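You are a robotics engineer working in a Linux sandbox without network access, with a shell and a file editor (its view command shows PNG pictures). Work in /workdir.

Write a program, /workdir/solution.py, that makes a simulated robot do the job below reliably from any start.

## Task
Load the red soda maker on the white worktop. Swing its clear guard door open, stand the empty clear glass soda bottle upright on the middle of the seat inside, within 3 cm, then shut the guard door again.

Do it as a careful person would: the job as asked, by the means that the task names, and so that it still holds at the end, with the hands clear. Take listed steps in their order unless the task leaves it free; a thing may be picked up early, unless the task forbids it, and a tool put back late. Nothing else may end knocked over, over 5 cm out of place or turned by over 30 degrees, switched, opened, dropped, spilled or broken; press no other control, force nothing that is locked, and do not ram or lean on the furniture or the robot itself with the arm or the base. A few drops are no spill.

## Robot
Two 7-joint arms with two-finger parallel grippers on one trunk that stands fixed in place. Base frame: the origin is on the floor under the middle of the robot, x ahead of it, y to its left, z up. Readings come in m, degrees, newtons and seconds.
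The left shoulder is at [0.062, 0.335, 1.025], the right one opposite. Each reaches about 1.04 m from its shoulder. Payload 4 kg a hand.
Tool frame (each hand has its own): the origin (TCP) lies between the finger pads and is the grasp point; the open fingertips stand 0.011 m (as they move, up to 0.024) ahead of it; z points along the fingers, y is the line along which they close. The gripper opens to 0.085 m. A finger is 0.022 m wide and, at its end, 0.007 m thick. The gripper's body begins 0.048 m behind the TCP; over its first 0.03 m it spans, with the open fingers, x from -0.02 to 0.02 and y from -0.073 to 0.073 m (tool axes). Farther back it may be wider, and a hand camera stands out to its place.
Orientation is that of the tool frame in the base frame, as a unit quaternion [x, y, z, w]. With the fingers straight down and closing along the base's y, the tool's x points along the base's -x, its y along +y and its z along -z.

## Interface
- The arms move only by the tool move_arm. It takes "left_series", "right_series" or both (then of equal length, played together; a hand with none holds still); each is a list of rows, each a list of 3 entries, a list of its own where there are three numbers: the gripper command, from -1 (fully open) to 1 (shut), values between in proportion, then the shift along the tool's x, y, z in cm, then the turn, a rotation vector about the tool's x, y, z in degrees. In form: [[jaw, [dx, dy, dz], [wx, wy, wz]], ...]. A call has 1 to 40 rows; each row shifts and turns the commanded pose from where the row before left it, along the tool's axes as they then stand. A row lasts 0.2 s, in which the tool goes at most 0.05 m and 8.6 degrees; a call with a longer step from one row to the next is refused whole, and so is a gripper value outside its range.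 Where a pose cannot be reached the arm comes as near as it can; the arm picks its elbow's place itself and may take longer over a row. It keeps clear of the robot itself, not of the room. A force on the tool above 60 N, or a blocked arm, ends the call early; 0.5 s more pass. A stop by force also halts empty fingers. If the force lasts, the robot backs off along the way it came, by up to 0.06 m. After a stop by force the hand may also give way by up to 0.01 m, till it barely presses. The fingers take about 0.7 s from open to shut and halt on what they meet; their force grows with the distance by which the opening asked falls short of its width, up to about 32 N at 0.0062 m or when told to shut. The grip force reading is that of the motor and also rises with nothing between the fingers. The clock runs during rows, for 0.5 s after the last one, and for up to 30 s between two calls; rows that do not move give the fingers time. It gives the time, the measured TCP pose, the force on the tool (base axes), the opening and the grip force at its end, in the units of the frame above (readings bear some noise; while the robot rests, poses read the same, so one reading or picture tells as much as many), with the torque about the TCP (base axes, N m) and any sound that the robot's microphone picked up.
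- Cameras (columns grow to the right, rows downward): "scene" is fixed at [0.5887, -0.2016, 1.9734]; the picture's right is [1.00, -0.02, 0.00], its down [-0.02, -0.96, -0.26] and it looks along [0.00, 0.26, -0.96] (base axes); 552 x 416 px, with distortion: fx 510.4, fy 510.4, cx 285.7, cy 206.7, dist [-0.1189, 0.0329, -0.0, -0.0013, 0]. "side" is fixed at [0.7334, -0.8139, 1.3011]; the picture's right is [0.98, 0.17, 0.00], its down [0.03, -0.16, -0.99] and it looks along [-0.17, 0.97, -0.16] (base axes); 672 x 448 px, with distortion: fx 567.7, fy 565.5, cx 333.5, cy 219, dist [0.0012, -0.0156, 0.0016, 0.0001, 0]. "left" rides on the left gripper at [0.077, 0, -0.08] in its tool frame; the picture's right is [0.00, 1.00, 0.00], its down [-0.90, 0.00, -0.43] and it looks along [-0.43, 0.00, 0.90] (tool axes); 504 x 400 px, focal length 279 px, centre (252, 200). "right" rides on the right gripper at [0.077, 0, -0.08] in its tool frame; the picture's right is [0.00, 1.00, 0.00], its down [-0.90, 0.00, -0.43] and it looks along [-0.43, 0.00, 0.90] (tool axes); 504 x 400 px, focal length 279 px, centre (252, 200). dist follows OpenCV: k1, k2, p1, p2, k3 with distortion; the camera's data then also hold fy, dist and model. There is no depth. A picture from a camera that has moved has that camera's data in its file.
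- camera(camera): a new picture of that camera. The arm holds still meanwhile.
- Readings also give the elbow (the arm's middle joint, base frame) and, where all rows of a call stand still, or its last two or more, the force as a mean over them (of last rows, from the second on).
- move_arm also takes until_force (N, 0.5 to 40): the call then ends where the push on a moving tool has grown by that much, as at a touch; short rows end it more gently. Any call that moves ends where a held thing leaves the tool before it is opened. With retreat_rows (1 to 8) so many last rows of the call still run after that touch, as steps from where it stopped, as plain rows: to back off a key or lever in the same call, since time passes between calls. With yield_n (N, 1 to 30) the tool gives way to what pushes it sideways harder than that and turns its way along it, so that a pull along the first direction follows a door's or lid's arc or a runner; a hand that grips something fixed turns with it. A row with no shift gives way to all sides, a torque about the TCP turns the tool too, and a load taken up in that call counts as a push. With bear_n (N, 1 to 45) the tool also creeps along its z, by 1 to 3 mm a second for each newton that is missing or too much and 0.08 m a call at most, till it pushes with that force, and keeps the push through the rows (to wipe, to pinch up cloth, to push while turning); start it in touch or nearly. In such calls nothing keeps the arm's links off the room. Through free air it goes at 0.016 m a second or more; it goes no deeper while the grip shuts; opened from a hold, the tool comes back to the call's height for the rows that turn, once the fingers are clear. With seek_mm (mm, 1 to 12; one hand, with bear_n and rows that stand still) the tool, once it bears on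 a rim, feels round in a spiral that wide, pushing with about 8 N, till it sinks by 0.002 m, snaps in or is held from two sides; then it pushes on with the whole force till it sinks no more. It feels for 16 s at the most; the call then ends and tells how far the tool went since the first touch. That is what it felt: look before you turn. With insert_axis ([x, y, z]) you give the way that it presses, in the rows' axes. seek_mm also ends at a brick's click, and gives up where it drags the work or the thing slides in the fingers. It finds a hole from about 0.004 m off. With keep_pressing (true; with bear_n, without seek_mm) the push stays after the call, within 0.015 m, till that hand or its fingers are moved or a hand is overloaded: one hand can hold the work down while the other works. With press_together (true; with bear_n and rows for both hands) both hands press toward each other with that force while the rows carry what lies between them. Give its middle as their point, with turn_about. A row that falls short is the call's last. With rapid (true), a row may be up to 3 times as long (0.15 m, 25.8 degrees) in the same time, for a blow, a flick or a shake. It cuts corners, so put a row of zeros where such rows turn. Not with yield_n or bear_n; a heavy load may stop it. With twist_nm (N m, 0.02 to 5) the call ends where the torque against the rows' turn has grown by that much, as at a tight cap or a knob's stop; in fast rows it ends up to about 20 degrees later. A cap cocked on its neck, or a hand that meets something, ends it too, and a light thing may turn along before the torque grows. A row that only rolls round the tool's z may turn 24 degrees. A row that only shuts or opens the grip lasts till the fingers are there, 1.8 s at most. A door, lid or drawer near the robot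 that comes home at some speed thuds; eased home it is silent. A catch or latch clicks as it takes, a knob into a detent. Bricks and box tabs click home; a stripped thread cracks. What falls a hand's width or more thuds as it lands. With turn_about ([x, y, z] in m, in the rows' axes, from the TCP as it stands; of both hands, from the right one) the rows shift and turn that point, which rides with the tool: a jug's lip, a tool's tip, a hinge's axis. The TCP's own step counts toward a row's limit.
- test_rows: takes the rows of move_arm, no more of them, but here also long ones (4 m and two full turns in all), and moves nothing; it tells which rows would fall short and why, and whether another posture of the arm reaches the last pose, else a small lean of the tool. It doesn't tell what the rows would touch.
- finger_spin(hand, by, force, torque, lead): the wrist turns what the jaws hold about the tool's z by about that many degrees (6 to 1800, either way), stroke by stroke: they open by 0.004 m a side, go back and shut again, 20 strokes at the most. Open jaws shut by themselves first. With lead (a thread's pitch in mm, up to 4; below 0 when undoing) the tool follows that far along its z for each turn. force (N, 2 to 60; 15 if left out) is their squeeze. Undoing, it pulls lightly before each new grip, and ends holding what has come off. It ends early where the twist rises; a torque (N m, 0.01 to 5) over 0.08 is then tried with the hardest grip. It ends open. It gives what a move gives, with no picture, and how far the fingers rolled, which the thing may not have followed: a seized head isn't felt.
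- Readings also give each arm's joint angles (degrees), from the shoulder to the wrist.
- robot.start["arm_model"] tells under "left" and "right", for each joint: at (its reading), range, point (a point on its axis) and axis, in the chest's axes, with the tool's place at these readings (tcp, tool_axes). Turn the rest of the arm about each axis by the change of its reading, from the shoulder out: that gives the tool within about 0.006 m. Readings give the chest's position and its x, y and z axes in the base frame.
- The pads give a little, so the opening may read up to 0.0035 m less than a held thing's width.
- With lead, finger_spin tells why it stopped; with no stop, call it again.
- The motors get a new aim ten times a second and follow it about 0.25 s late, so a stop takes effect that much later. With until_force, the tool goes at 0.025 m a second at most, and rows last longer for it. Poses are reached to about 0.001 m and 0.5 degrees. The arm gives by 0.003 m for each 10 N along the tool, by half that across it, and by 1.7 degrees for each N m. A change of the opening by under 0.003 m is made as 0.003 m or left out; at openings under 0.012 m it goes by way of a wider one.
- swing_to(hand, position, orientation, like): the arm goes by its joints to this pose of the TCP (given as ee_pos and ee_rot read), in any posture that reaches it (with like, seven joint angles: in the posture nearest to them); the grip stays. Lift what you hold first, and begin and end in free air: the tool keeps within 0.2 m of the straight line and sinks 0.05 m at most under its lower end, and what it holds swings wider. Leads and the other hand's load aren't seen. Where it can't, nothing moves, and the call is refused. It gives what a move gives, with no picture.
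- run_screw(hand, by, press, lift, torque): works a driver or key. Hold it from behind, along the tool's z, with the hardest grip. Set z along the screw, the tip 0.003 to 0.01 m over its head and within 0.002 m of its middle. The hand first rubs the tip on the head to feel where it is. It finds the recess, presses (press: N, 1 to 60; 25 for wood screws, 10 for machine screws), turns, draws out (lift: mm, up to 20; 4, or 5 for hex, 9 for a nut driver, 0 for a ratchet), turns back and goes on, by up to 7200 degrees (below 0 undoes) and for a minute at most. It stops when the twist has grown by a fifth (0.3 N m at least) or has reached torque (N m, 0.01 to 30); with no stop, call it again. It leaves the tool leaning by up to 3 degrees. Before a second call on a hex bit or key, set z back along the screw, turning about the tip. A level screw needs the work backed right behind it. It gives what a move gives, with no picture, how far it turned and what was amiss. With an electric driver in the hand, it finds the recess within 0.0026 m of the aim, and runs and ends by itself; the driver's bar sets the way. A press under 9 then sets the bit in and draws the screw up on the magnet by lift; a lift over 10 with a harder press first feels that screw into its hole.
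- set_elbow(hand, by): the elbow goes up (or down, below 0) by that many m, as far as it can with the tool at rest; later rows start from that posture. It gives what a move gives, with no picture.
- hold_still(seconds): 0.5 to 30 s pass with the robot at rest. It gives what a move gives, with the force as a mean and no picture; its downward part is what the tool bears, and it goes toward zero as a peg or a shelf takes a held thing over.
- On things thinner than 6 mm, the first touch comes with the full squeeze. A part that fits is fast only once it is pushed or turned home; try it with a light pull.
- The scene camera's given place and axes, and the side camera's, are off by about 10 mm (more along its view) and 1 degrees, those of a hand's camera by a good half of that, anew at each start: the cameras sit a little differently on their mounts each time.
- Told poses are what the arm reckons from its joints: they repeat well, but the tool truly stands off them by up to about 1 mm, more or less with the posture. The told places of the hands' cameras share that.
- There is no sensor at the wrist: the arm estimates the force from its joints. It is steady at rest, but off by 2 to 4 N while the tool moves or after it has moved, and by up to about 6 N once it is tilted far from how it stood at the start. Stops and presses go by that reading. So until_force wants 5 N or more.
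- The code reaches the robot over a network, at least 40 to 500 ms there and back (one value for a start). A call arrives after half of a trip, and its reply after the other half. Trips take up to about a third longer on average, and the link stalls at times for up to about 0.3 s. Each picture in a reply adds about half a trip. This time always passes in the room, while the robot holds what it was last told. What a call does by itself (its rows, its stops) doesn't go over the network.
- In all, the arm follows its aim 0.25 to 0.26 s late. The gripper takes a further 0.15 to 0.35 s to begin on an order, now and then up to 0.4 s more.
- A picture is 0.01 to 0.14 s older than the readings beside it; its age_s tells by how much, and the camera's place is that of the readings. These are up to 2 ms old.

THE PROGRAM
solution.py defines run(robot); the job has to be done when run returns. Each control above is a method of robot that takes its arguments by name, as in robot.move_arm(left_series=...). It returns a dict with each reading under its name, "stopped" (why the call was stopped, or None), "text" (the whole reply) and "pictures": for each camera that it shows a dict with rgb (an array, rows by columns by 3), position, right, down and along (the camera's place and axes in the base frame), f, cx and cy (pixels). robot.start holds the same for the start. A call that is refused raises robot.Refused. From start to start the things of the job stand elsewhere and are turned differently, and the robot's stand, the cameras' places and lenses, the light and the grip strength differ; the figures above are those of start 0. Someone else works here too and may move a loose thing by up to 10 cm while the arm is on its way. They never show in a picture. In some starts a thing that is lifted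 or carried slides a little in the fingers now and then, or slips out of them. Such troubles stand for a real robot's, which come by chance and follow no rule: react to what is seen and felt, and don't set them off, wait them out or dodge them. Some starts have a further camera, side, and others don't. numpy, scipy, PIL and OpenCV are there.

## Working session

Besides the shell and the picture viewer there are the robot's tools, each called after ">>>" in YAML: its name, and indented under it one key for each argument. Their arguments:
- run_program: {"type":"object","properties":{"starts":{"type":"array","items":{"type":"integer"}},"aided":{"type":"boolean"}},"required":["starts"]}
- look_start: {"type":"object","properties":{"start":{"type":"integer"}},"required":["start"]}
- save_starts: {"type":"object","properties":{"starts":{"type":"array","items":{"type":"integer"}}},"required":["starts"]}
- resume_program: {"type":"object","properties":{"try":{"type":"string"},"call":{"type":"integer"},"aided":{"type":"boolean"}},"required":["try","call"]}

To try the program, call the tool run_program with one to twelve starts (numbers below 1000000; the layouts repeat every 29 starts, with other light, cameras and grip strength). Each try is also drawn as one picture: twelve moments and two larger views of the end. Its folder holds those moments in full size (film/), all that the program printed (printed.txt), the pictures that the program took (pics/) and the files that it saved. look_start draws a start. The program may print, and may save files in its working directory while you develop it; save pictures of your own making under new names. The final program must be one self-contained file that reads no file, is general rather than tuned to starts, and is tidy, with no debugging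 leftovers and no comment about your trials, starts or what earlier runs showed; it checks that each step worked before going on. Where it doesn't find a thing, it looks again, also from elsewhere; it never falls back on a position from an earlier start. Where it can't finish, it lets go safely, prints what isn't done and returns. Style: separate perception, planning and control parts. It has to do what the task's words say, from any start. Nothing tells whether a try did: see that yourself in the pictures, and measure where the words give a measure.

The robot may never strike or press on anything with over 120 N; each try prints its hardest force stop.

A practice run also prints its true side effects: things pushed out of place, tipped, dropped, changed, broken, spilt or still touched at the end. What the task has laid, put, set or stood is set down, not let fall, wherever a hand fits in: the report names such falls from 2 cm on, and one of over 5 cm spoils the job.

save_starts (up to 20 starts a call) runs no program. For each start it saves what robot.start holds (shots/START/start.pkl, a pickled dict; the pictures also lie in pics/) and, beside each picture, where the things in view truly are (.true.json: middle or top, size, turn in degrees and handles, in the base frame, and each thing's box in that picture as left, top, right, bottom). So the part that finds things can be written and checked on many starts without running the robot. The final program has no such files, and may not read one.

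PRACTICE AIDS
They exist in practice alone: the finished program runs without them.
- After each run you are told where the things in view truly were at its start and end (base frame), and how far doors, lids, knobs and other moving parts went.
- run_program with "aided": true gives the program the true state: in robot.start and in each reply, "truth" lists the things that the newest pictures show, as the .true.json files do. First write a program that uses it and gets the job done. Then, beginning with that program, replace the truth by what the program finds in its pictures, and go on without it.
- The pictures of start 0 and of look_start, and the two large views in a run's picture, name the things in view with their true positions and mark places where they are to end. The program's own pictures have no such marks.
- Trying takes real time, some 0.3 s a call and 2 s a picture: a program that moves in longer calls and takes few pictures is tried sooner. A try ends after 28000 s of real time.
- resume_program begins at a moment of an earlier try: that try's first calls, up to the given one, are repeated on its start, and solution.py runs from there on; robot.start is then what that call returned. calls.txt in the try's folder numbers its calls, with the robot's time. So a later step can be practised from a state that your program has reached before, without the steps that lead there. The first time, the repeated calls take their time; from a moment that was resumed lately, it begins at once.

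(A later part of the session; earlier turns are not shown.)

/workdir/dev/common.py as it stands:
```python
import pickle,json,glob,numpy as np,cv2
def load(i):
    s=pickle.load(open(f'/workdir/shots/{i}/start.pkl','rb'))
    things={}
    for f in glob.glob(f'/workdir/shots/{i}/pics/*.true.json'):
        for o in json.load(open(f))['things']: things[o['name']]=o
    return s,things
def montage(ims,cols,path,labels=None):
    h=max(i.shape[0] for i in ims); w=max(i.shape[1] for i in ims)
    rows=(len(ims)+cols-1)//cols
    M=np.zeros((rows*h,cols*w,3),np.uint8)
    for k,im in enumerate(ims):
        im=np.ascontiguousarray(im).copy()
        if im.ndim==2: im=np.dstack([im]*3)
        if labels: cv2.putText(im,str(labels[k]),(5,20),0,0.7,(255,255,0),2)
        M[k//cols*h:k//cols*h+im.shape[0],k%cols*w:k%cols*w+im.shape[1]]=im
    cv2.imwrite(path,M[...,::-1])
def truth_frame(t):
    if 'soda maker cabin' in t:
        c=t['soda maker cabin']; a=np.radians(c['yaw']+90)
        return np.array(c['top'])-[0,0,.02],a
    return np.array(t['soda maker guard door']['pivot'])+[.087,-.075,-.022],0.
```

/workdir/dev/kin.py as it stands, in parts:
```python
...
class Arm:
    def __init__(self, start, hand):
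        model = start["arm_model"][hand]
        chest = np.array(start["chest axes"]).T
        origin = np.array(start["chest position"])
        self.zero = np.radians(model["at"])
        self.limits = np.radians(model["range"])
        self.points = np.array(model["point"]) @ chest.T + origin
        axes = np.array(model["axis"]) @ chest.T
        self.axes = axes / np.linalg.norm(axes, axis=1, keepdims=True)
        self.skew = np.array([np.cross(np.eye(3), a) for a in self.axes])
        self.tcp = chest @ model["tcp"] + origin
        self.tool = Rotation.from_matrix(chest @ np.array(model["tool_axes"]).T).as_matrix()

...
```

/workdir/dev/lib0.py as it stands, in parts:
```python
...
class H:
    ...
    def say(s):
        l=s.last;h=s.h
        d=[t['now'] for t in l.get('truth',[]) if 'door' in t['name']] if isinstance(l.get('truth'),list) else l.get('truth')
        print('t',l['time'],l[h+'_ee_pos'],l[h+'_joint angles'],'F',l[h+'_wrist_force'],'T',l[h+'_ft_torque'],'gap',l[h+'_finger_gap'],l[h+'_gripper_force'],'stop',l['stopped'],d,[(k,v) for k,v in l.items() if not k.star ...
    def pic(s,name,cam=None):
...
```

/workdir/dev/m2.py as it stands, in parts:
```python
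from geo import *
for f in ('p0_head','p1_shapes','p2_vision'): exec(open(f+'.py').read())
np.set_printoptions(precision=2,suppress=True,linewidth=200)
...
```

View /workdir/view/a.png

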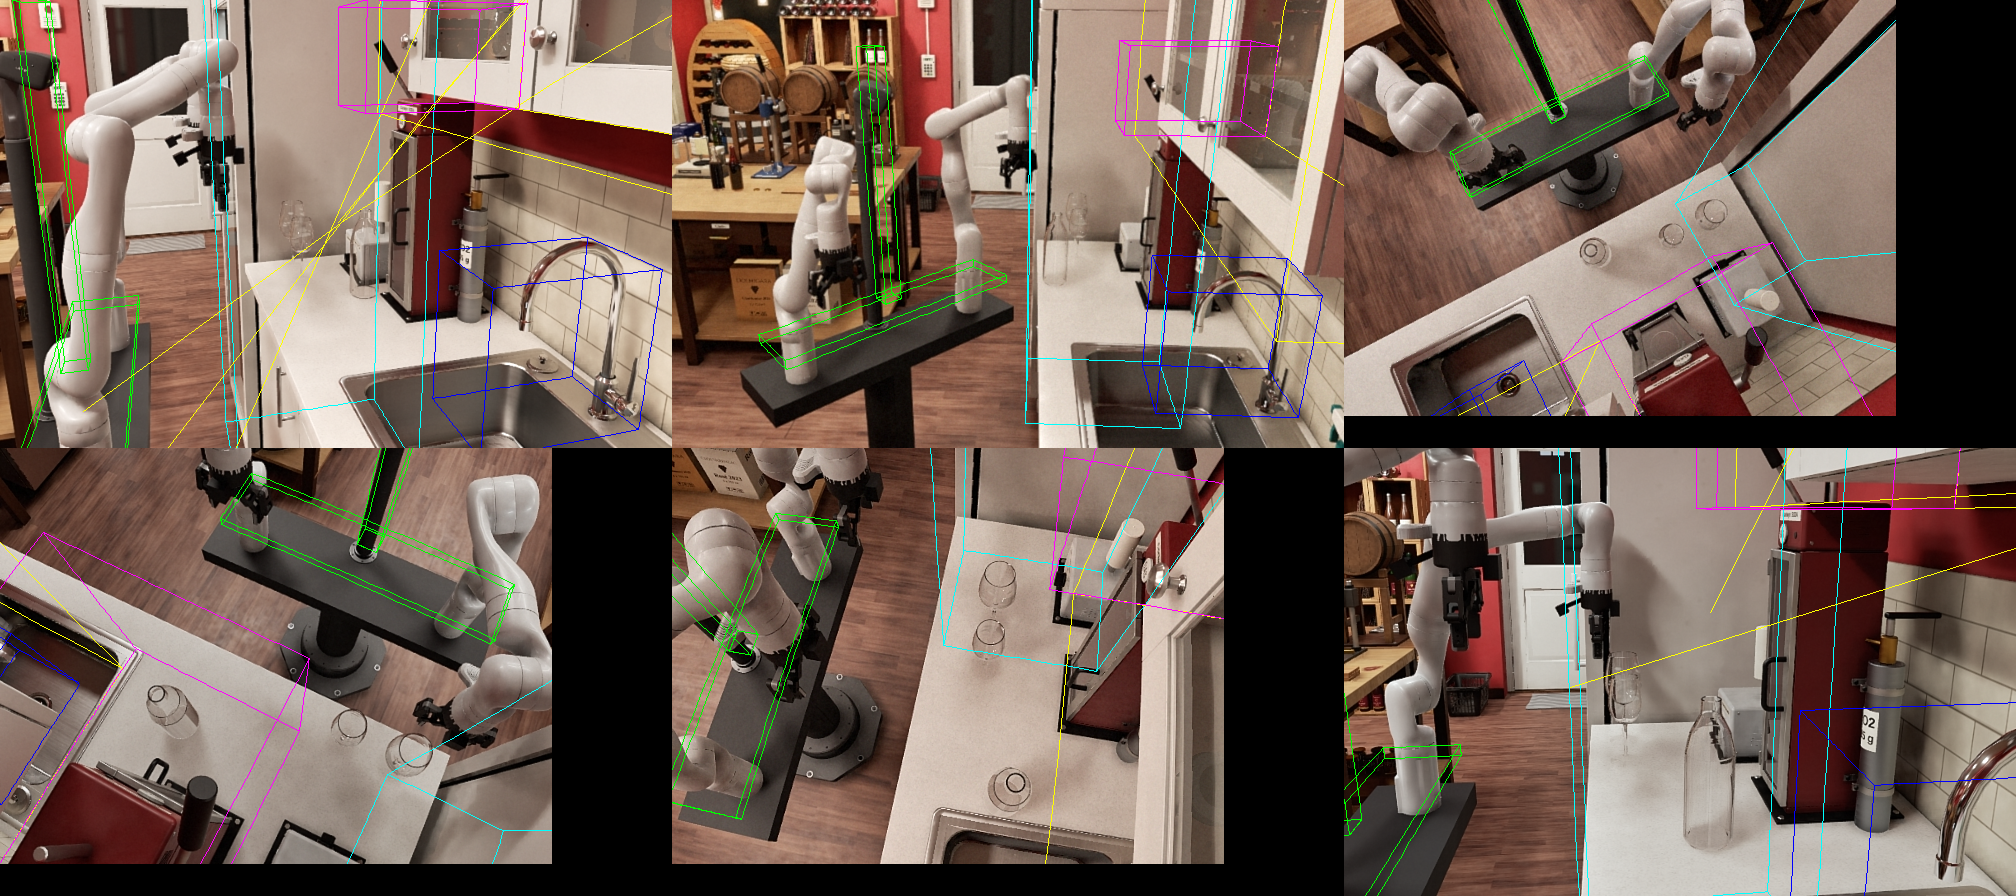

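```bash
cd /workdir/dev; cat > p0_head.py <<'E'
"""Load the soda maker: open its guard door, stand the bottle on the seat, shut the door.

Parts: shapes (what the things look like), perception (where they are), planning (how an
arm gets there), control (moving and checking) and the job itself.

The maker's frame has its origin on the worktop under the middle of the seat, x pointing
into the cabin, y to the hinge side and z up. Lengths are in m, angles in radians.
"""
from dataclasses import dataclass, replace
from itertools import product

import cv2
import numpy as np
from scipy import ndimage
from scipy.spatial.transform import Rotation

HANDS = ("left", "right")
UP = np.array([0.0, 0.0, 1.0])
DEGREE = np.pi / 180


class Trouble(Exception):
    """A step did not work out."""


def norm(vectors):
    return np.linalg.norm(vectors, axis=-1)


def about_z(angle):
    c, s = np.cos(angle), np.sin(angle)
    return np.array([[c, -s, 0.0], [s, c, 0.0], [0.0, 0.0, 1.0]])


@dataclass(frozen=True)
class Pose:
    pos: np.ndarray
    rot: np.ndarray

    def outward(self, points):
        """Points of this frame, given in the parent frame."""
        return np.asarray(points) @ self.rot.T + self.pos

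    def inward(self, points):
        """Points of the parent frame, given in this frame."""
        return (np.asarray(points) - self.pos) @ self.rot

    def __matmul__(self, inner):
        return Pose(self.outward(inner.pos), self.rot @ inner.rot)

    def inverse(self):
        return Pose(-self.pos @ self.rot, self.rot.T)

    def moved(self, by):
        return Pose(self.pos + by, self.rot)

    def backed(self, distance, rise=0.0):
        return self.moved(rise * UP - distance * self.rot[:, 2])


BASE = Pose(np.zeros(3), np.eye(3))
E
cat > p1_shapes.py <<'E'


# ------------------------------------------------------------------ shapes

DARK, LIGHT, UNKNOWN = -1, 1, 0
WORKTOP_HEIGHT = 0.91
WORKTOP_AREA = np.array([[-0.44, -0.32], [0.10, 0.46]])
SEAT_HEIGHT = 0.02
HINGE = np.array([-0.087, 0.075, 0.0])
HANDLE = np.array([-0.0355, -0.135, 0.262])

# Boxes are (low corner, high corner, shade); those of the door are measured from the hinge.
PLATE_BOX = ((-0.0994, -0.0993, 0.000), (0.137, 0.0993, 0.004), DARK)
CABIN_BOXES = (
    ((-0.075, -0.074, 0.004), (0.077, 0.074, 0.020), DARK),
    ((-0.075, 0.065, 0.020), (0.077, 0.074, 0.478), DARK),
    ((-0.075, -0.074, 0.020), (0.077, -0.065, 0.478), DARK),
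    ((0.065, -0.065, 0.020), (0.077, 0.065, 0.478), DARK),
    ((-0.075, -0.075, 0.478), (0.075, 0.075, 0.5575), DARK),
)
FRAME_BOXES = (
    ((0.000, -0.014, 0.021), (0.011, -0.001, 0.476), LIGHT),
    ((0.000, -0.1496, 0.021), (0.011, -0.1217, 0.476), LIGHT),
    ((0.000, -0.1217, 0.461), (0.011, -0.014, 0.476), LIGHT),
    ((0.000, -0.1217, 0.021), (0.011, -0.014, 0.0345), LIGHT),
)
HANDLE_BOXES = (
    ((-0.039, -0.1385, 0.210), (-0.032, -0.1315, 0.290), DARK),
    ((-0.030, -0.1385, 0.1995), (0.000, -0.1315, 0.2065), DARK),
    ((-0.030, -0.1385, 0.2895), (0.000, -0.1315, 0.2965), DARK),
)

# Solids that the robot keeps clear of are (low corner, high corner, margin).
DOOR_SOLIDS = (
    ((0.000, -0.150, 0.021), (0.011, 0.000, 0.476), 0.0),
    ((-0.041, -0.140, 0.198), (0.000, -0.130, 0.298), 0.0),
)
FITTINGS = (
    ((-0.45, -1.50, -0.91), (0.20, 0.47, 0.00), 0.005),    # counter
    ((0.178, -1.50, 0.00), (0.60, 0.60, 1.60), 0.015),     # back wall
    ((-0.50, 0.466, -0.91), (0.20, 1.10, 1.40), 0.015),    # tall cabinet
    ((-0.19, -1.50, 0.55), (0.18, -0.08, 1.40), 0.015),    # wall cupboards
    ((-0.22, -0.08, 0.58), (0.18, 0.15, 0.80), 0.015),     # clamp lever
    ((-0.14, 0.18, 0.00), (0.08, 0.38, 0.14), 0.008),      # glass polisher
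    ((-0.06, 0.24, 0.14), (0.03, 0.32, 0.30), 0.008),      # its mop
    ((0.05, -0.17, 0.00), (0.13, -0.075, 0.40), 0.010),    # gas cylinder
    ((-0.18, -0.62, 0.00), (0.15, -0.42, 0.32), 0.015),    # tap
)
LOOSE_THINGS_LAYER = ((-0.45, -0.33, 0.00), (0.10, 0.47, 0.255), 0.005)
TRUNK_SOLIDS = (
    ((-0.12, -0.46, 0.00), (0.16, 0.46, 0.75), 0.03),
    ((-0.09, -0.04, 0.75), (0.00, 0.04, 1.50), 0.03),
    ((-0.10, -0.09, 1.47), (0.05, 0.09, 1.63), 0.03),
)

# Glassware, as (radius, height) pairs from the foot up.
BOTTLE = ((0.042, 0.0), (0.042, 0.158), (0.0345, 0.193), (0.0175, 0.226), (0.0175, 0.25))
BOTTLE_RADIUS, (NECK_RADIUS, BOTTLE_HEIGHT) = BOTTLE[0][0], BOTTLE[-1]


@dataclass(frozen=True)
class Glass:
    foot: np.ndarray
    radius: float
    height: float


@dataclass(frozen=True)
class Scene:
    """The maker in the base frame, its door's angle, and the glassware in the maker's frame."""
    maker: Pose
    door: float = 0.0
    bottle: np.ndarray = None
    glasses: tuple = ()


def door_frame(angle):
    return Pose(HINGE, about_z(-angle))


def fingertip(gap):
    """How far the fingertips stand ahead of the TCP at this opening."""
    return np.sqrt(0.057 ** 2 - (gap / 2 - 0.005) ** 2) - 0.032


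def finger_boxes(gap):
    """The pads, and blanks that cover the links behind them, in the tool frame."""
    tip, inner = fingertip(gap) - 0.0018, gap / 2 - 0.0004
    left = (((-0.0106, inner, tip - 0.036), (0.0084, inner + 0.007, tip), DARK),
            ((-0.011, inner + 0.007, tip - 0.036), (0.014, inner + 0.018, tip - 0.001), UNKNOWN),
            ((-0.022, inner - 0.006, -0.06), (0.022, 0.08, tip - 0.034), UNKNOWN))
    right = tuple(((lo[0], -hi[1], lo[2]), (hi[0], -lo[1], hi[2]), shade) for lo, hi, shade in left)
    return left + right


def hand_spheres(gap):
    """Rows of x, y, z and radius that cover the hand and its cameras, in the tool frame."""
    tip = fingertip(gap)
    pad = [(gap / 2 + 0.006, tip - back, 0.006) for back in (0.006, 0.018, 0.030)]
    knuckle = np.linspace((gap / 2 + 0.0255, tip - 0.051, 0.007), (0.0585 + 0.03 * gap, -0.064 - 0.25 * gap, 0.007), 5)
    side = [(x, *rest) for x in (-0.006, 0.006) for rest in (*pad, *knuckle)]
    side += [(0, gap / 2 + 0.016, tip - 0.040, 0.012), (0, 0.02, -0.078, 0.030), (-0.036, 0.015, -0.100, 0.017),
             (-0.036, 0.015, -0.120, 0.017), (0.060, 0.022, -0.155, 0.028)]
    middle = [(0.080, 0, -0.085, 0.022), (0.050, 0, -0.090, 0.025), (0, 0, -0.110, 0.040),
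              (0, 0, -0.160, 0.048), (0, 0, -0.210, 0.048), (0, 0, -0.260, 0.048), (0, 0, -0.310, 0.060)]
    return np.vstack([side, np.multiply(side, (1, -1, 1, 1)), middle])
E
cat > p3_planning.py <<'E'


# ------------------------------------------------------------------ planning

WIDE_GAP, NARROW_GAP, RELEASE_GAP, HANDLE_GAP = 0.085, 0.048, 0.043, 0.032
NECK_GRIP_HEIGHT = 0.238
NECK_AHEAD = 0.014        # the knuckles are wider than the cabin, so the neck goes near the fingertips
HANDLE_AHEAD = 0.008
DOOR_OPEN, DOOR_OPEN_ENOUGH = 105 * DEGREE, 92 * DEGREE
DOORWAY = np.array([-0.150, -0.0025, 0.0])
SEAT_SPOT = np.array([-0.015, -0.0025, SEAT_HEIGHT])
SILL_CLEARANCE, TUBE_CLEARANCE = 0.012, 0.005


@dataclass(frozen=True)
class Block:
    """An upright box, with its sides grown by a radius, to be cleared by a margin."""
    frame: Pose
    half: np.ndarray
    radius: float
    margin: float

    def distance(self, points):
        over = np.abs(self.frame.inward(points)) - self.half
        x, y, z = over[..., 0], over[..., 1], over[..., 2]
        flat = np.hypot(np.maximum(x, 0), np.maximum(y, 0)) + np.minimum(np.maximum(x, y), 0) - self.radius
        return np.hypot(np.maximum(flat, 0), np.maximum(z, 0)) + np.minimum(np.maximum(flat, z), 0) - self.margin


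def boxes(frame, solids):
    return [Block(frame @ BASE.moved(np.add(lo, hi) / 2), np.subtract(hi, lo) / 2, 0.0, margin)
            for lo, hi, margin in solids]


def cylinder(foot, radius, height, margin):
    return Block(BASE.moved(foot + height / 2 * UP), height / 2 * UP, radius, margin)


def clearances(blocks, centres, radii):
    """For each set of spheres, its least distance from each block."""
    return np.stack([(block.distance(centres) - radii).min(-1) for block in blocks], -1)


def room_blocks(scene):
    cabin = [(lo, hi, 0.0) for lo, hi, _ in CABIN_BOXES]
    glasses = [cylinder(scene.maker.outward(g.foot), g.radius, g.height, 0.005) for g in scene.glasses]
    return boxes(scene.maker, (*FITTINGS, *cabin)) + glasses


def door_blocks(scene, angle):
    return boxes(scene.maker @ door_frame(angle), DOOR_SOLIDS)


def bottle_blocks(scene, foot):
    if foot is None:
        return []
    return [cylinder(scene.maker.outward(foot), radius, height, 0.0)
            for radius, height in ((BOTTLE_RADIUS, 0.19), (0.026, 0.212), (NECK_RADIUS - 0.002, BOTTLE_HEIGHT))]


def transit_blocks(scene):
    return room_blocks(scene) + door_blocks(scene, scene.door) + boxes(scene.maker, [LOOSE_THINGS_LAYER])


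def glassware_clearance(blocks, feet, radius):
    """Least distance from the blocks of a bottle or glass that stands or hangs with its foot at these places."""
    centres = np.asarray(feet)[..., None, :] + np.outer((0.05, 0.10, 0.155), UP)
    return clearances(blocks, centres, radius).min(-1)


def sweep_clearance(scene, feet, radius, angles):
    """Least distance of glassware from the door on its way through these angles."""
    blocks = [block for angle in angles for block in door_blocks(scene, angle)]
    return glassware_clearance(blocks, scene.maker.outward(feet), radius)


def tool_pose(point, yaw, pitch, ahead=0.0):
    """The hand, camera on top, dipped by the pitch and with the point so far ahead of its TCP."""
    c, s = np.cos(pitch), np.sin(pitch)
    return Pose(np.asarray(point), about_z(yaw) @ [[s, 0, c], [0, -1, 0], [c, 0, -s]]).backed(ahead)


def interpolate(poses, step, turn):
    """The poses with more between them, none farther from the last than step and turn."""
    dense = [poses[0]]
    for a, b in zip(poses, poses[1:]):
        spin = Rotation.from_matrix(a.rot.T @ b.rot).as_rotvec()
        parts = np.linspace(0, 1, 1 + int(np.ceil(max(norm(b.pos - a.pos) / step, norm(spin) / turn, 1))))[1:]
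        dense += [Pose(a.pos + part * (b.pos - a.pos), a.rot @ turned)
                  for part, turned in zip(parts, Rotation.from_rotvec(np.outer(parts, spin)).as_matrix())]
    return dense


@dataclass(frozen=True)
class Leg:
    """A stretch of the tool's way, with the opening of the fingers and what it must not touch."""
    poses: list
    gap: float
    blocks: list

    def hand_clearances(self):
        spheres = hand_spheres(self.gap)
        centres = np.array([pose.outward(spheres[:, :3]) for pose in interpolate(self.poses, 0.02, 8 * DEGREE)])
        return clearances(self.blocks, centres, spheres[:, 3]).min(0)


@dataclass(frozen=True)
class DoorMove:
    """Take the handle and swing the door; the bar turns between the pads on the way."""
    end: float
    first_yaw: float
    last_yaw: float
    pitch: float

    def legs(self, scene):
        count = 2 + int(abs(self.end - scene.door) / (5 * DEGREE))
        angles, yaws = np.linspace((scene.door, self.first_yaw), (self.end, self.last_yaw), count).T
        arc = [scene.maker @ tool_pose(door_frame(angle).outward(HANDLE), yaw, self.pitch, HANDLE_AHEAD)
               for angle, yaw in zip(angles, yaws)]
        blocks = room_blocks(scene) + bottle_blocks(scene, scene.bottle)
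        return (Leg([arc[0].backed(0.13, 0.01), arc[0].backed(0.055), arc[0]], HANDLE_GAP,
                    blocks + door_blocks(scene, scene.door)[:1]),
                Leg(arc, 0.01, blocks),
                Leg([arc[-1], arc[-1].backed(0.055), arc[-1].backed(0.11, 0.015)], HANDLE_GAP,
                    blocks + door_blocks(scene, self.end)[:1]))


@dataclass(frozen=True)
class BottleMove:
    """Take the bottle by its neck and carry it low to the goal, by way of the given foot places."""
    way: tuple
    goal: np.ndarray
    first_yaw: float
    last_yaw: float
    pitch: float
    gap: float

    def holding(self, scene, foot, yaw):
        return scene.maker @ tool_pose(foot + NECK_GRIP_HEIGHT * UP, yaw, self.pitch, NECK_AHEAD)

    def legs(self, scene):
        grip = self.holding(scene, scene.bottle, self.first_yaw)
        feet = np.array([[*scene.bottle[:2], self.way[0][2]], *self.way])
        gone = np.cumsum([0, *norm(np.diff(feet, axis=0)) + 1e-6])
        yaws = np.interp(gone, gone[[0, -1]], (self.first_yaw, self.last_yaw))
        carry = [self.holding(scene, foot, yaw) for foot, yaw in zip(feet, yaws)]
        down = self.holding(scene, self.goal, self.last_yaw)
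        lower = [down]
        if self.goal[2] > 0:
            lower = [down.moved(scene.maker.rot @ by) for by in (
                (DOORWAY[0] - self.goal[0], 0, SILL_CLEARANCE), (-0.025, 0, SILL_CLEARANCE),
                (-0.015, 0, TUBE_CLEARANCE), (0, 0, TUBE_CLEARANCE), (0, 0, 0))]
        blocks = room_blocks(scene) + door_blocks(scene, scene.door)
        away = 0.19 if self.goal[2] > 0 else 0.09
        return (Leg([grip.backed(0.10, 0.08), grip.backed(0.025, 0.045), grip], self.gap,
                    blocks + bottle_blocks(scene, scene.bottle)),
                Leg([grip, *carry], 2 * NECK_RADIUS, blocks),
                Leg([carry[-1], *lower], 2 * NECK_RADIUS, blocks),
                Leg([down, down.backed(0.05), down.backed(away, 0.05)], RELEASE_GAP, blocks))


@dataclass(frozen=True)
class Stay:
    """Wait at one pose."""
    pose: Pose

    def legs(self, scene):
        return (Leg([self.pose], WIDE_GAP, transit_blocks(scene)),)


def worktop_grid(step, inset):
    axes = [np.arange(lo + inset, hi - inset, step) for lo, hi in WORKTOP_AREA.T]
    return np.array([(x, y, 0.0) for x, y in product(*axes)])


def carrying_blocks(scene):
    body = ((-0.075, -0.075, 0.0), (0.077, 0.075, 0.56), 0.0)
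    glasses = [cylinder(scene.maker.outward(g.foot), g.radius, g.height, 0.0) for g in scene.glasses]
    return boxes(scene.maker, (body, *FITTINGS[1:])) + door_blocks(scene, scene.door) + glasses


def bottle_way(scene, end):
    """The foot places by which the bottle gets round the other things to the end, or None."""
    start, blocks = scene.bottle * (1, 1, 0), carrying_blocks(scene)
    vias = np.vstack([(start + end) / 2, worktop_grid(0.02, 0.03)])
    tracks = np.concatenate([np.linspace(start, vias, 16), np.linspace(vias, end, 16)])
    spare = glassware_clearance(blocks, scene.maker.outward(tracks), BOTTLE_RADIUS)
    cost = norm(vias - start) + norm(vias - end) + 30 * np.maximum(0.035 - spare, 0).mean(0)
    cost[spare.min(0) < min(0.008, spare[0, 0] - 0.001)] = np.inf
    return (vias[np.argmin(cost)], end) if np.isfinite(cost.min()) else None


def bottle_moves(scene, end, goal, last_yaws):
    """Ways to carry the bottle: round the glasses if there is room, else over them."""
    way, heights = bottle_way(scene, end), (0.012, 0.03)
    if scene.bottle[2] > 0:
        way, heights = (end,), (SEAT_HEIGHT + TUBE_CLEARANCE,)
    elif way is None:
        way, heights = (end,), (max([g.height for g in scene.glasses], default=0) + 0.02,)
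    for height, first, last, pitch, gap in product(
            heights, range(-75, 76, 15), last_yaws, (10, 16), (WIDE_GAP, NARROW_GAP)):
        cost = 20 * height + 0.004 * abs(first - last) + 0.05 * (pitch - 10) + 40 * (WIDE_GAP - gap)
        yield cost, BottleMove(tuple(foot + height * UP for foot in way), goal,
                               first * DEGREE, last * DEGREE, pitch * DEGREE, gap)


def loading_moves(scene):
    return bottle_moves(scene, DOORWAY, SEAT_SPOT, (0,))


def clearing_moves(scene):
    """Ways to stand the bottle on a free spot, away from the door's swing and the worktop's edges."""
    spots = worktop_grid(0.02, 0.09)
    spare = np.minimum(sweep_clearance(scene, spots, BOTTLE_RADIUS, np.linspace(0, DOOR_OPEN, 15)),
                       glassware_clearance(carrying_blocks(scene), scene.maker.outward(spots), BOTTLE_RADIUS))
    cost = 10 * np.maximum(0.06 - spare, 0) + norm(spots - DOORWAY) + 0.3 * norm(spots - scene.bottle) + spots[:, 1]
    spot = spots[np.argmin(cost)]
    return bottle_moves(scene, spot, spot, (-30, 0, 30))


def door_moves(scene, end):
    """Ways to swing the door, with the hand never too far from square to it."""
    def yaws(angle):
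        return [slant * DEGREE - angle for slant in range(-40, 71, 10)]

    for first, last, pitch in product(yaws(scene.door), yaws(end), (25, 35)):
        slant = max(abs(first + scene.door), abs(last + end))
        if max(abs(first), abs(last), abs(first - last)) < 75 * DEGREE:
            cost = slant + 0.5 * abs(first - last) + 0.03 * (pitch - 25)
            yield cost, DoorMove(end, first, last, pitch * DEGREE)


def resting_moves(scene, hand):
    """Poses near the shoulder, out of the other arm's way, from which the camera sees the work."""
    side = 1 if hand == "left" else -1
    for x, y, z in product((0.33, 0.25, 0.40), (0.36, 0.28, 0.44), (1.40, 1.47)):
        point = np.array([x, side * y, z])
        way = scene.maker.outward((-0.15, 0, 0)) - point
        cost = 10 * norm(point - (0.33, side * 0.36, 1.40))
        yield cost, Stay(tool_pose(point, np.arctan2(way[1], way[0]), 20 * DEGREE))


class Kinematics:
    """One arm's joints and links; all methods take many postures at once."""
    LINKS = np.array([(1, 3, 0.45, 0.050), (1, 3, 0.62, 0.050), (1, 3, 0.80, 0.050), (1, 3, 1.00, 0.062),
                      (3, 5, 0.25, 0.050), (3, 5, 0.50, 0.048), (3, 5, 0.75, 0.048), (3, 5, 1.00, 0.060)])

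    def __init__(self, start, hand):
        model = start["arm_model"][hand]
        chest = Pose(np.array(start["chest position"]), np.array(start["chest axes"]).T)
        self.zero, self.limits = np.radians(model["at"]), np.radians(model["range"]).T
        self.points = chest.outward([*model["point"], model["tcp"]])
        axes = np.array(model["axis"]) @ chest.rot.T
        self.axes = axes / norm(axes)[:, None]
        self.skews = np.array([np.cross(np.eye(3), axis) for axis in self.axes])
        self.tool = Rotation.from_matrix(chest.rot @ np.array(model["tool_axes"]).T).as_matrix()
        self.pedestal = cylinder(self.points[1] - 0.28 * UP, 0.055, 0.34, 0.02)

    def forward(self, q):
        """The joints' places with the TCP last, the joints' axes, and the tool's axes."""
        angles = (q - self.zero)[:, :, None, None]
        turns = np.eye(3) + np.sin(angles) * self.skews + (1 - np.cos(angles)) * (self.skews @ self.skews)
        rot, places, axes = np.tile(np.eye(3), (len(q), 1, 1)), [np.tile(self.points[0], (len(q), 1))], []
        for i, link in enumerate(np.diff(self.points, axis=0)):
            axes.append(rot @ self.axes[i])
            rot = rot @ turns[:, i]
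            places.append(places[-1] + rot @ link)
        return np.stack(places, 1), np.stack(axes, 1), rot @ self.tool

    def pose(self, q):
        places, _, rot = self.forward(q[None])
        return Pose(places[0, -1], rot[0])

    def solve(self, q, pose, steps, damping):
        """Postures that reach the pose with the least motion, what they miss it by, and their dexterity."""
        for _ in range(steps):
            places, axes, rot = self.forward(q)
            spin = Rotation.from_matrix(pose.rot @ rot.transpose(0, 2, 1)).as_rotvec()
            error = np.hstack([pose.pos - places[:, -1], spin])
            jacobian = np.concatenate([np.cross(axes, places[:, -1:] - places[:, :-1]), axes], 2)
            gram = jacobian.transpose(0, 2, 1) @ jacobian
            step = (jacobian @ np.linalg.solve(gram + damping ** 2 * np.eye(6), error[..., None]))[..., 0]
            q = q + step / np.maximum(1, 2 * np.abs(step).max(1, keepdims=True))
        return q, norm(error), np.sqrt(np.abs(np.linalg.eigvalsh(gram)[:, 0]))

    def slack(self, q):
        return np.minimum(q - self.limits[0], self.limits[1] - q).min(-1)

    def postures(self, pose, rng):
        """Distinct postures that reach the pose."""
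        q, miss, _ = self.solve(rng.uniform(*self.limits, (300, 7)), pose, 25, 0.03)
        q = (q + np.pi) % (2 * np.pi) - np.pi
        q = q[(miss < 2e-3) & (self.slack(q) > 8 * DEGREE)]
        return q[np.unique(np.round(q / (20 * DEGREE)), axis=0, return_index=True)[1]]

    def link_spheres(self, q):
        places = self.forward(q)[0]
        a, b = places[:, self.LINKS[:, 0].astype(int)], places[:, self.LINKS[:, 1].astype(int)]
        return a + self.LINKS[:, 2:3] * (b - a), self.LINKS[:, 3]

    def spheres(self, q, gap):
        places, _, rot = self.forward(q)
        (centres, radii), hand = self.link_spheres(q), hand_spheres(gap)
        hand_centres = places[:, -1:] + hand[:, :3] @ rot.transpose(0, 2, 1)
        return np.hstack([centres, hand_centres]), np.concatenate([radii, hand[:, 3]])

    def clearance(self, q, gap, blocks):
        """Least distance of the whole arm from the blocks and from itself."""
        centres, radii = self.spheres(q, gap)
        folded = norm(centres[:, :3, None] - centres[:, None, 8:]) - radii[:3, None] - radii[8:] - 0.02
        return np.minimum(clearances([*blocks, self.pedestal], centres, radii).min(-1), folded.min((1, 2)))

    def blocks(self, q):
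        """The arm as an obstacle for the other one."""
        centres, radii = self.spheres(q[None], WIDE_GAP)
        spheres = [*zip(centres[0, radii > 0.035], radii[radii > 0.035]), (self.pose(q).backed(0.03).pos, 0.075)]
        return [self.pedestal] + [cylinder(centre - radius * UP, radius, 2 * radius, 0.03) for centre, radius in spheres]


@dataclass(frozen=True)
class Plan:
    cost: float
    hand: str
    move: object
    posture: np.ndarray


class Planner:
    """Chooses arm, posture and way; its postures are those that the arms now have."""
    TOUCH = -0.003

    def __init__(self, start):
        self.arms = {hand: Kinematics(start, hand) for hand in HANDS}
        self.rng = np.random.default_rng(0)

    def robot_blocks(self, hand, postures):
        other = HANDS[1 - HANDS.index(hand)]
        return boxes(BASE, TRUNK_SOLIDS) + self.arms[other].blocks(postures[other])

    def hand_cost(self, legs):
        spare = np.concatenate([leg.hand_clearances() for leg in legs])
        return np.inf if spare.min() < self.TOUCH else np.sum(np.maximum(1 - spare / 0.025, 0) ** 2)

    def arm_costs(self, hand, q, legs, robot):
        """What it costs to follow the legs from each of these postures."""
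        arm, strain = self.arms[hand], np.zeros(len(q))
        for leg in legs:
            poses = interpolate(leg.poses, 0.03, 8 * DEGREE)
            track, miss, dexterity = [], [], []
            for pose in poses:
                q, missed, dexterous = arm.solve(q, pose, 3, 0.005)
                track.append(q), miss.append(missed), dexterity.append(dexterous)
            track = np.concatenate(track)
            room = clearances(leg.blocks, *arm.link_spheres(track)).min(-1)
            shares = (room / 0.05, arm.clearance(track, leg.gap, robot) / 0.04,
                      (arm.slack(track) - 5 * DEGREE) / (20 * DEGREE),
                      (np.concatenate(dexterity) - 0.02) / 0.08, (np.abs(track[:, 5]) + 15 * DEGREE) / (40 * DEGREE))
            shares = np.reshape(shares, (len(shares), len(poses), -1)).min(1)
            strain = np.maximum(strain, 4 * np.sum(np.maximum(1 - shares, 0) ** 2, 0))
            strain[(shares.min(0) < 0) | (np.max(miss, 0) > 3e-3)] = np.inf
        return strain

    def plans(self, scene, moves, postures, hands=HANDS):
        """Workable plans among the moves, the best first."""
        rated = [(cost + self.hand_cost(legs), move, legs) for cost, move in moves for legs in [move.legs(scene)]]
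        plans = []
        for cost, move, legs in sorted(rated, key=lambda entry: entry[0]):
            if cost + 0.7 >= min([plan.cost for plan in plans], default=np.inf):
                break
            for hand in hands:
                q = self.arms[hand].postures(legs[0].poses[0], self.rng)
                if len(q):
                    costs = cost + self.arm_costs(hand, q, legs, self.robot_blocks(hand, postures))
                    costs += 0.35 * norm(q - postures[hand])
                    plans += [Plan(costs[i], hand, move, q[i]) for i in np.argsort(costs)[:3] if np.isfinite(costs[i])]
        return sorted(plans, key=lambda plan: plan.cost)

    def transit(self, hand, goal, blocks, postures):
        """Postures between which the arm gets to the goal in straight joint motions, or None."""
        arm, start = self.arms[hand], postures[hand]
        blocks = blocks + self.robot_blocks(hand, postures)
        ends = arm.clearance(np.array([start, goal]), WIDE_GAP, blocks) - 0.004
        for spread, count in ((0, 1), (0.3, 40), (0.6, 120), (1.0, 200)):
            vias = (start + goal) / 2 + spread * self.rng.normal(size=(count, 7))
            vias = np.clip(vias, arm.limits[0] + 5 * DEGREE, arm.limits[1] - 5 * DEGREE)
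            tracks = np.concatenate([np.linspace(start, vias, 16), np.linspace(vias, goal, 16)])
            wanted = np.minimum(ends[0] + 0.03 * norm(tracks - start), ends[1] + 0.03 * norm(tracks - goal))
            spare = arm.clearance(tracks.reshape(-1, 7), WIDE_GAP, blocks).reshape(wanted.shape)
            free = vias[np.all(spare >= np.minimum(wanted, 0.025), 0)]
            if len(free):
                return [start, free[np.argmin(norm(free - start) + norm(free - goal))], goal]
        return None
E
cat > tplan.py <<'E'
import sys,time
from common import *
for f in ('p0_head','p1_shapes','p3_planning'): exec(open(f+'.py').read())
np.set_printoptions(precision=3,suppress=True,linewidth=200)
def scene_of(t):
    o,a=truth_frame(t); m=Pose(o,about_z(a))
    G=tuple(Glass(m.inward(v['centre'])*[1,1,0],v['size'][0]/2,v['size'][2]) for k,v in t.items() if 'wine glass' in k)
    return Scene(m,0.,m.inward(t['soda bottle']['centre'])*[1,1,0],G)
def show(name,P,sc,plans,q,t0):
    for k,p in enumerate(plans):
        tr=P.transit(p.hand,p.posture,transit_blocks(sc),q)
        if tr is not None: break
    else: print('  ',name,'NO PLAN',len(plans)); return None
    m=p.move
    d={k:(round(np.degrees(v)) if 'yaw' in k or k in('pitch','end') else v if k in('gap','way') else None) for k,v in m.__dict__.items() if k not in ('pose','goal')}
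    print('  ',name,k,'%.2f'%p.cost,p.hand,np.round(np.degrees(p.posture)).astype(int),'via' if norm(tr[1]-(tr[0]+tr[2])/2)>.01 else '',*d.values(),'%.1fs'%(time.time()-t0))
    return p
for i in map(int,sys.argv[1:]):
    s,t=load(i); sc=scene_of(t); P=Planner(s); q={h:np.radians(s[h+'_joint angles']) for h in HANDS}
    print(i,sc.bottle)
    for h in HANDS:
        t0=time.time(); p=show('rest',P,sc,P.plans(sc,resting_moves(sc,h),q,[h]),q,t0)
        if p: q[h]=p.posture
    if sweep_clearance(sc,sc.bottle,BOTTLE_RADIUS,np.linspace(0,DOOR_OPEN,22))<.02:
        t0=time.time(); p=show('clear',P,sc,P.plans(sc,clearing_moves(sc),q),q,t0)
        if p: sc=replace(sc,bottle=p.move.goal)
    t0=time.time(); show('open',P,sc,P.plans(sc,door_moves(sc,DOOR_OPEN),q),q,t0); sc=replace(sc,door=DOOR_OPEN)
    t0=time.time(); show('load',P,sc,P.plans(sc,loading_moves(sc),q),q,t0); sc=replace(sc,bottle=SEAT_SPOT)
    t0=time.time(); show('shut',P,sc,P.plans(sc,door_moves(sc,0),q),q,t0)
E
time python tplan.py 0 3 6 13 25
```

```text
0 [-0.285 -0.111  0.   ]
   rest 0 0.73 left [ -1 -24  43  90 -53  92  72]  0.0s
   rest 0 0.74 right [  6 -27  44  90 -49  88  69]  0.0s
   open 0 3.30 left [ 52  24  44  67 -37  44  25] via 105 -30 -35 35 4.6s
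   load 0 5.22 right [ 28  -1 -26 118 -82 -53  63]  (array([-0.218, -0.057,  0.012]), array([-0.15 , -0.003,  0.012])) 0 0 10 0.085 4.0s
   shut 0 3.19 left [ 18   4  25  87 -46  51  58] via 0 -35 0 35 2.5s
3 [-0.142  0.117  0.   ]
   rest 0 0.73 left [ -1 -24  43  90 -53  92  72]  0.0s
   rest 0 0.75 right [  6 -27  44  90 -49  88  69]  0.0s
   clear 0 1.02 right [  49   24   42   91 -114   41  108]  (array([-0.21 , -0.05 ,  0.012]), array([-0.15 , -0.17 ,  0.012])) 45 30 10 0.085 4.4s
   open 0 3.31 left [ 59  26  57  67 -47  48  31] via 105 -30 -35 35 4.7s
   load 0 5.08 right [ 12   7 -18 110 -64 -34  57]  (array([-0.17 , -0.09 ,  0.012]), array([-0.15 , -0.003,  0.012])) 0 0 10 0.085 3.1s
   shut 0 3.19 left [ 26   4  34  87 -47  52  59] via 0 -35 0 35 2.4s
6 [-0.38   0.086  0.   ]
   rest 0 1.41 left [-23 -15 -51  85  57  87 -74]  0.1s
   rest 0 1.30 right [ 98 -61  31  71  15  92  24]  0.0s
   open 0 3.38 left [ 12   1   6  90  49  58 -66]  105 0 -35 35 2.9s
   load 2 5.91 left [-124  -93  -17   98  -36   86  -11] via (array([-0.27 ,  0.03 ,  0.012]), array([-0.15 , -0.003,  0.012])) 45 0 10 0.085 14.0s
   shut 0 3.84 left [ 28 -46  45 101  24  58  11]  0 -35 0 35 3.5s
13 [-0.204 -0.269  0.   ]
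   rest 0 0.74 left [ -1 -24  43  90 -53  92  72]  0.0s
   rest 0 0.73 right [  6 -27  44  90 -49  88  69]  0.0s
   open 0 3.30 left [ 52  24  44  67 -37  44  25] via 105 -30 -35 35 4.5s
   load 0 5.41 right [ 18   3 -16 114 -79 -50  63]  (array([-0.19 , -0.19 ,  0.012]), array([-0.15 , -0.003,  0.012])) -15 0 10 0.085 6.7s
   shut 0 3.20 left [ 14   4  21  87 -45  51  58] via 0 -35 0 35 2.5s
25 [-0.402  0.057  0.   ]
   rest 0 0.74 left [ -1 -24  43  90 -53  92  72]  0.0s
   rest 0 0.73 right [  6 -27  44  90 -49  88  69]  0.0s
   open 0 3.30 left [ 52  24  44  67 -37  44  25] via 105 -30 -35 35 4.6s
   load 0 5.85 right [ 52 -11  -9 127 -68 -32  57]  (array([-0.276,  0.027,  0.012]), array([-0.15 , -0.003,  0.012])) 30 0 10 0.085 13.5s
   shut 0 3.22 left [  6   4  11  87 -44  51  57] via 0 -35 0 35 2.3s
real	1m21.283s
user	1m20.994s
sys	0m0.406s
```

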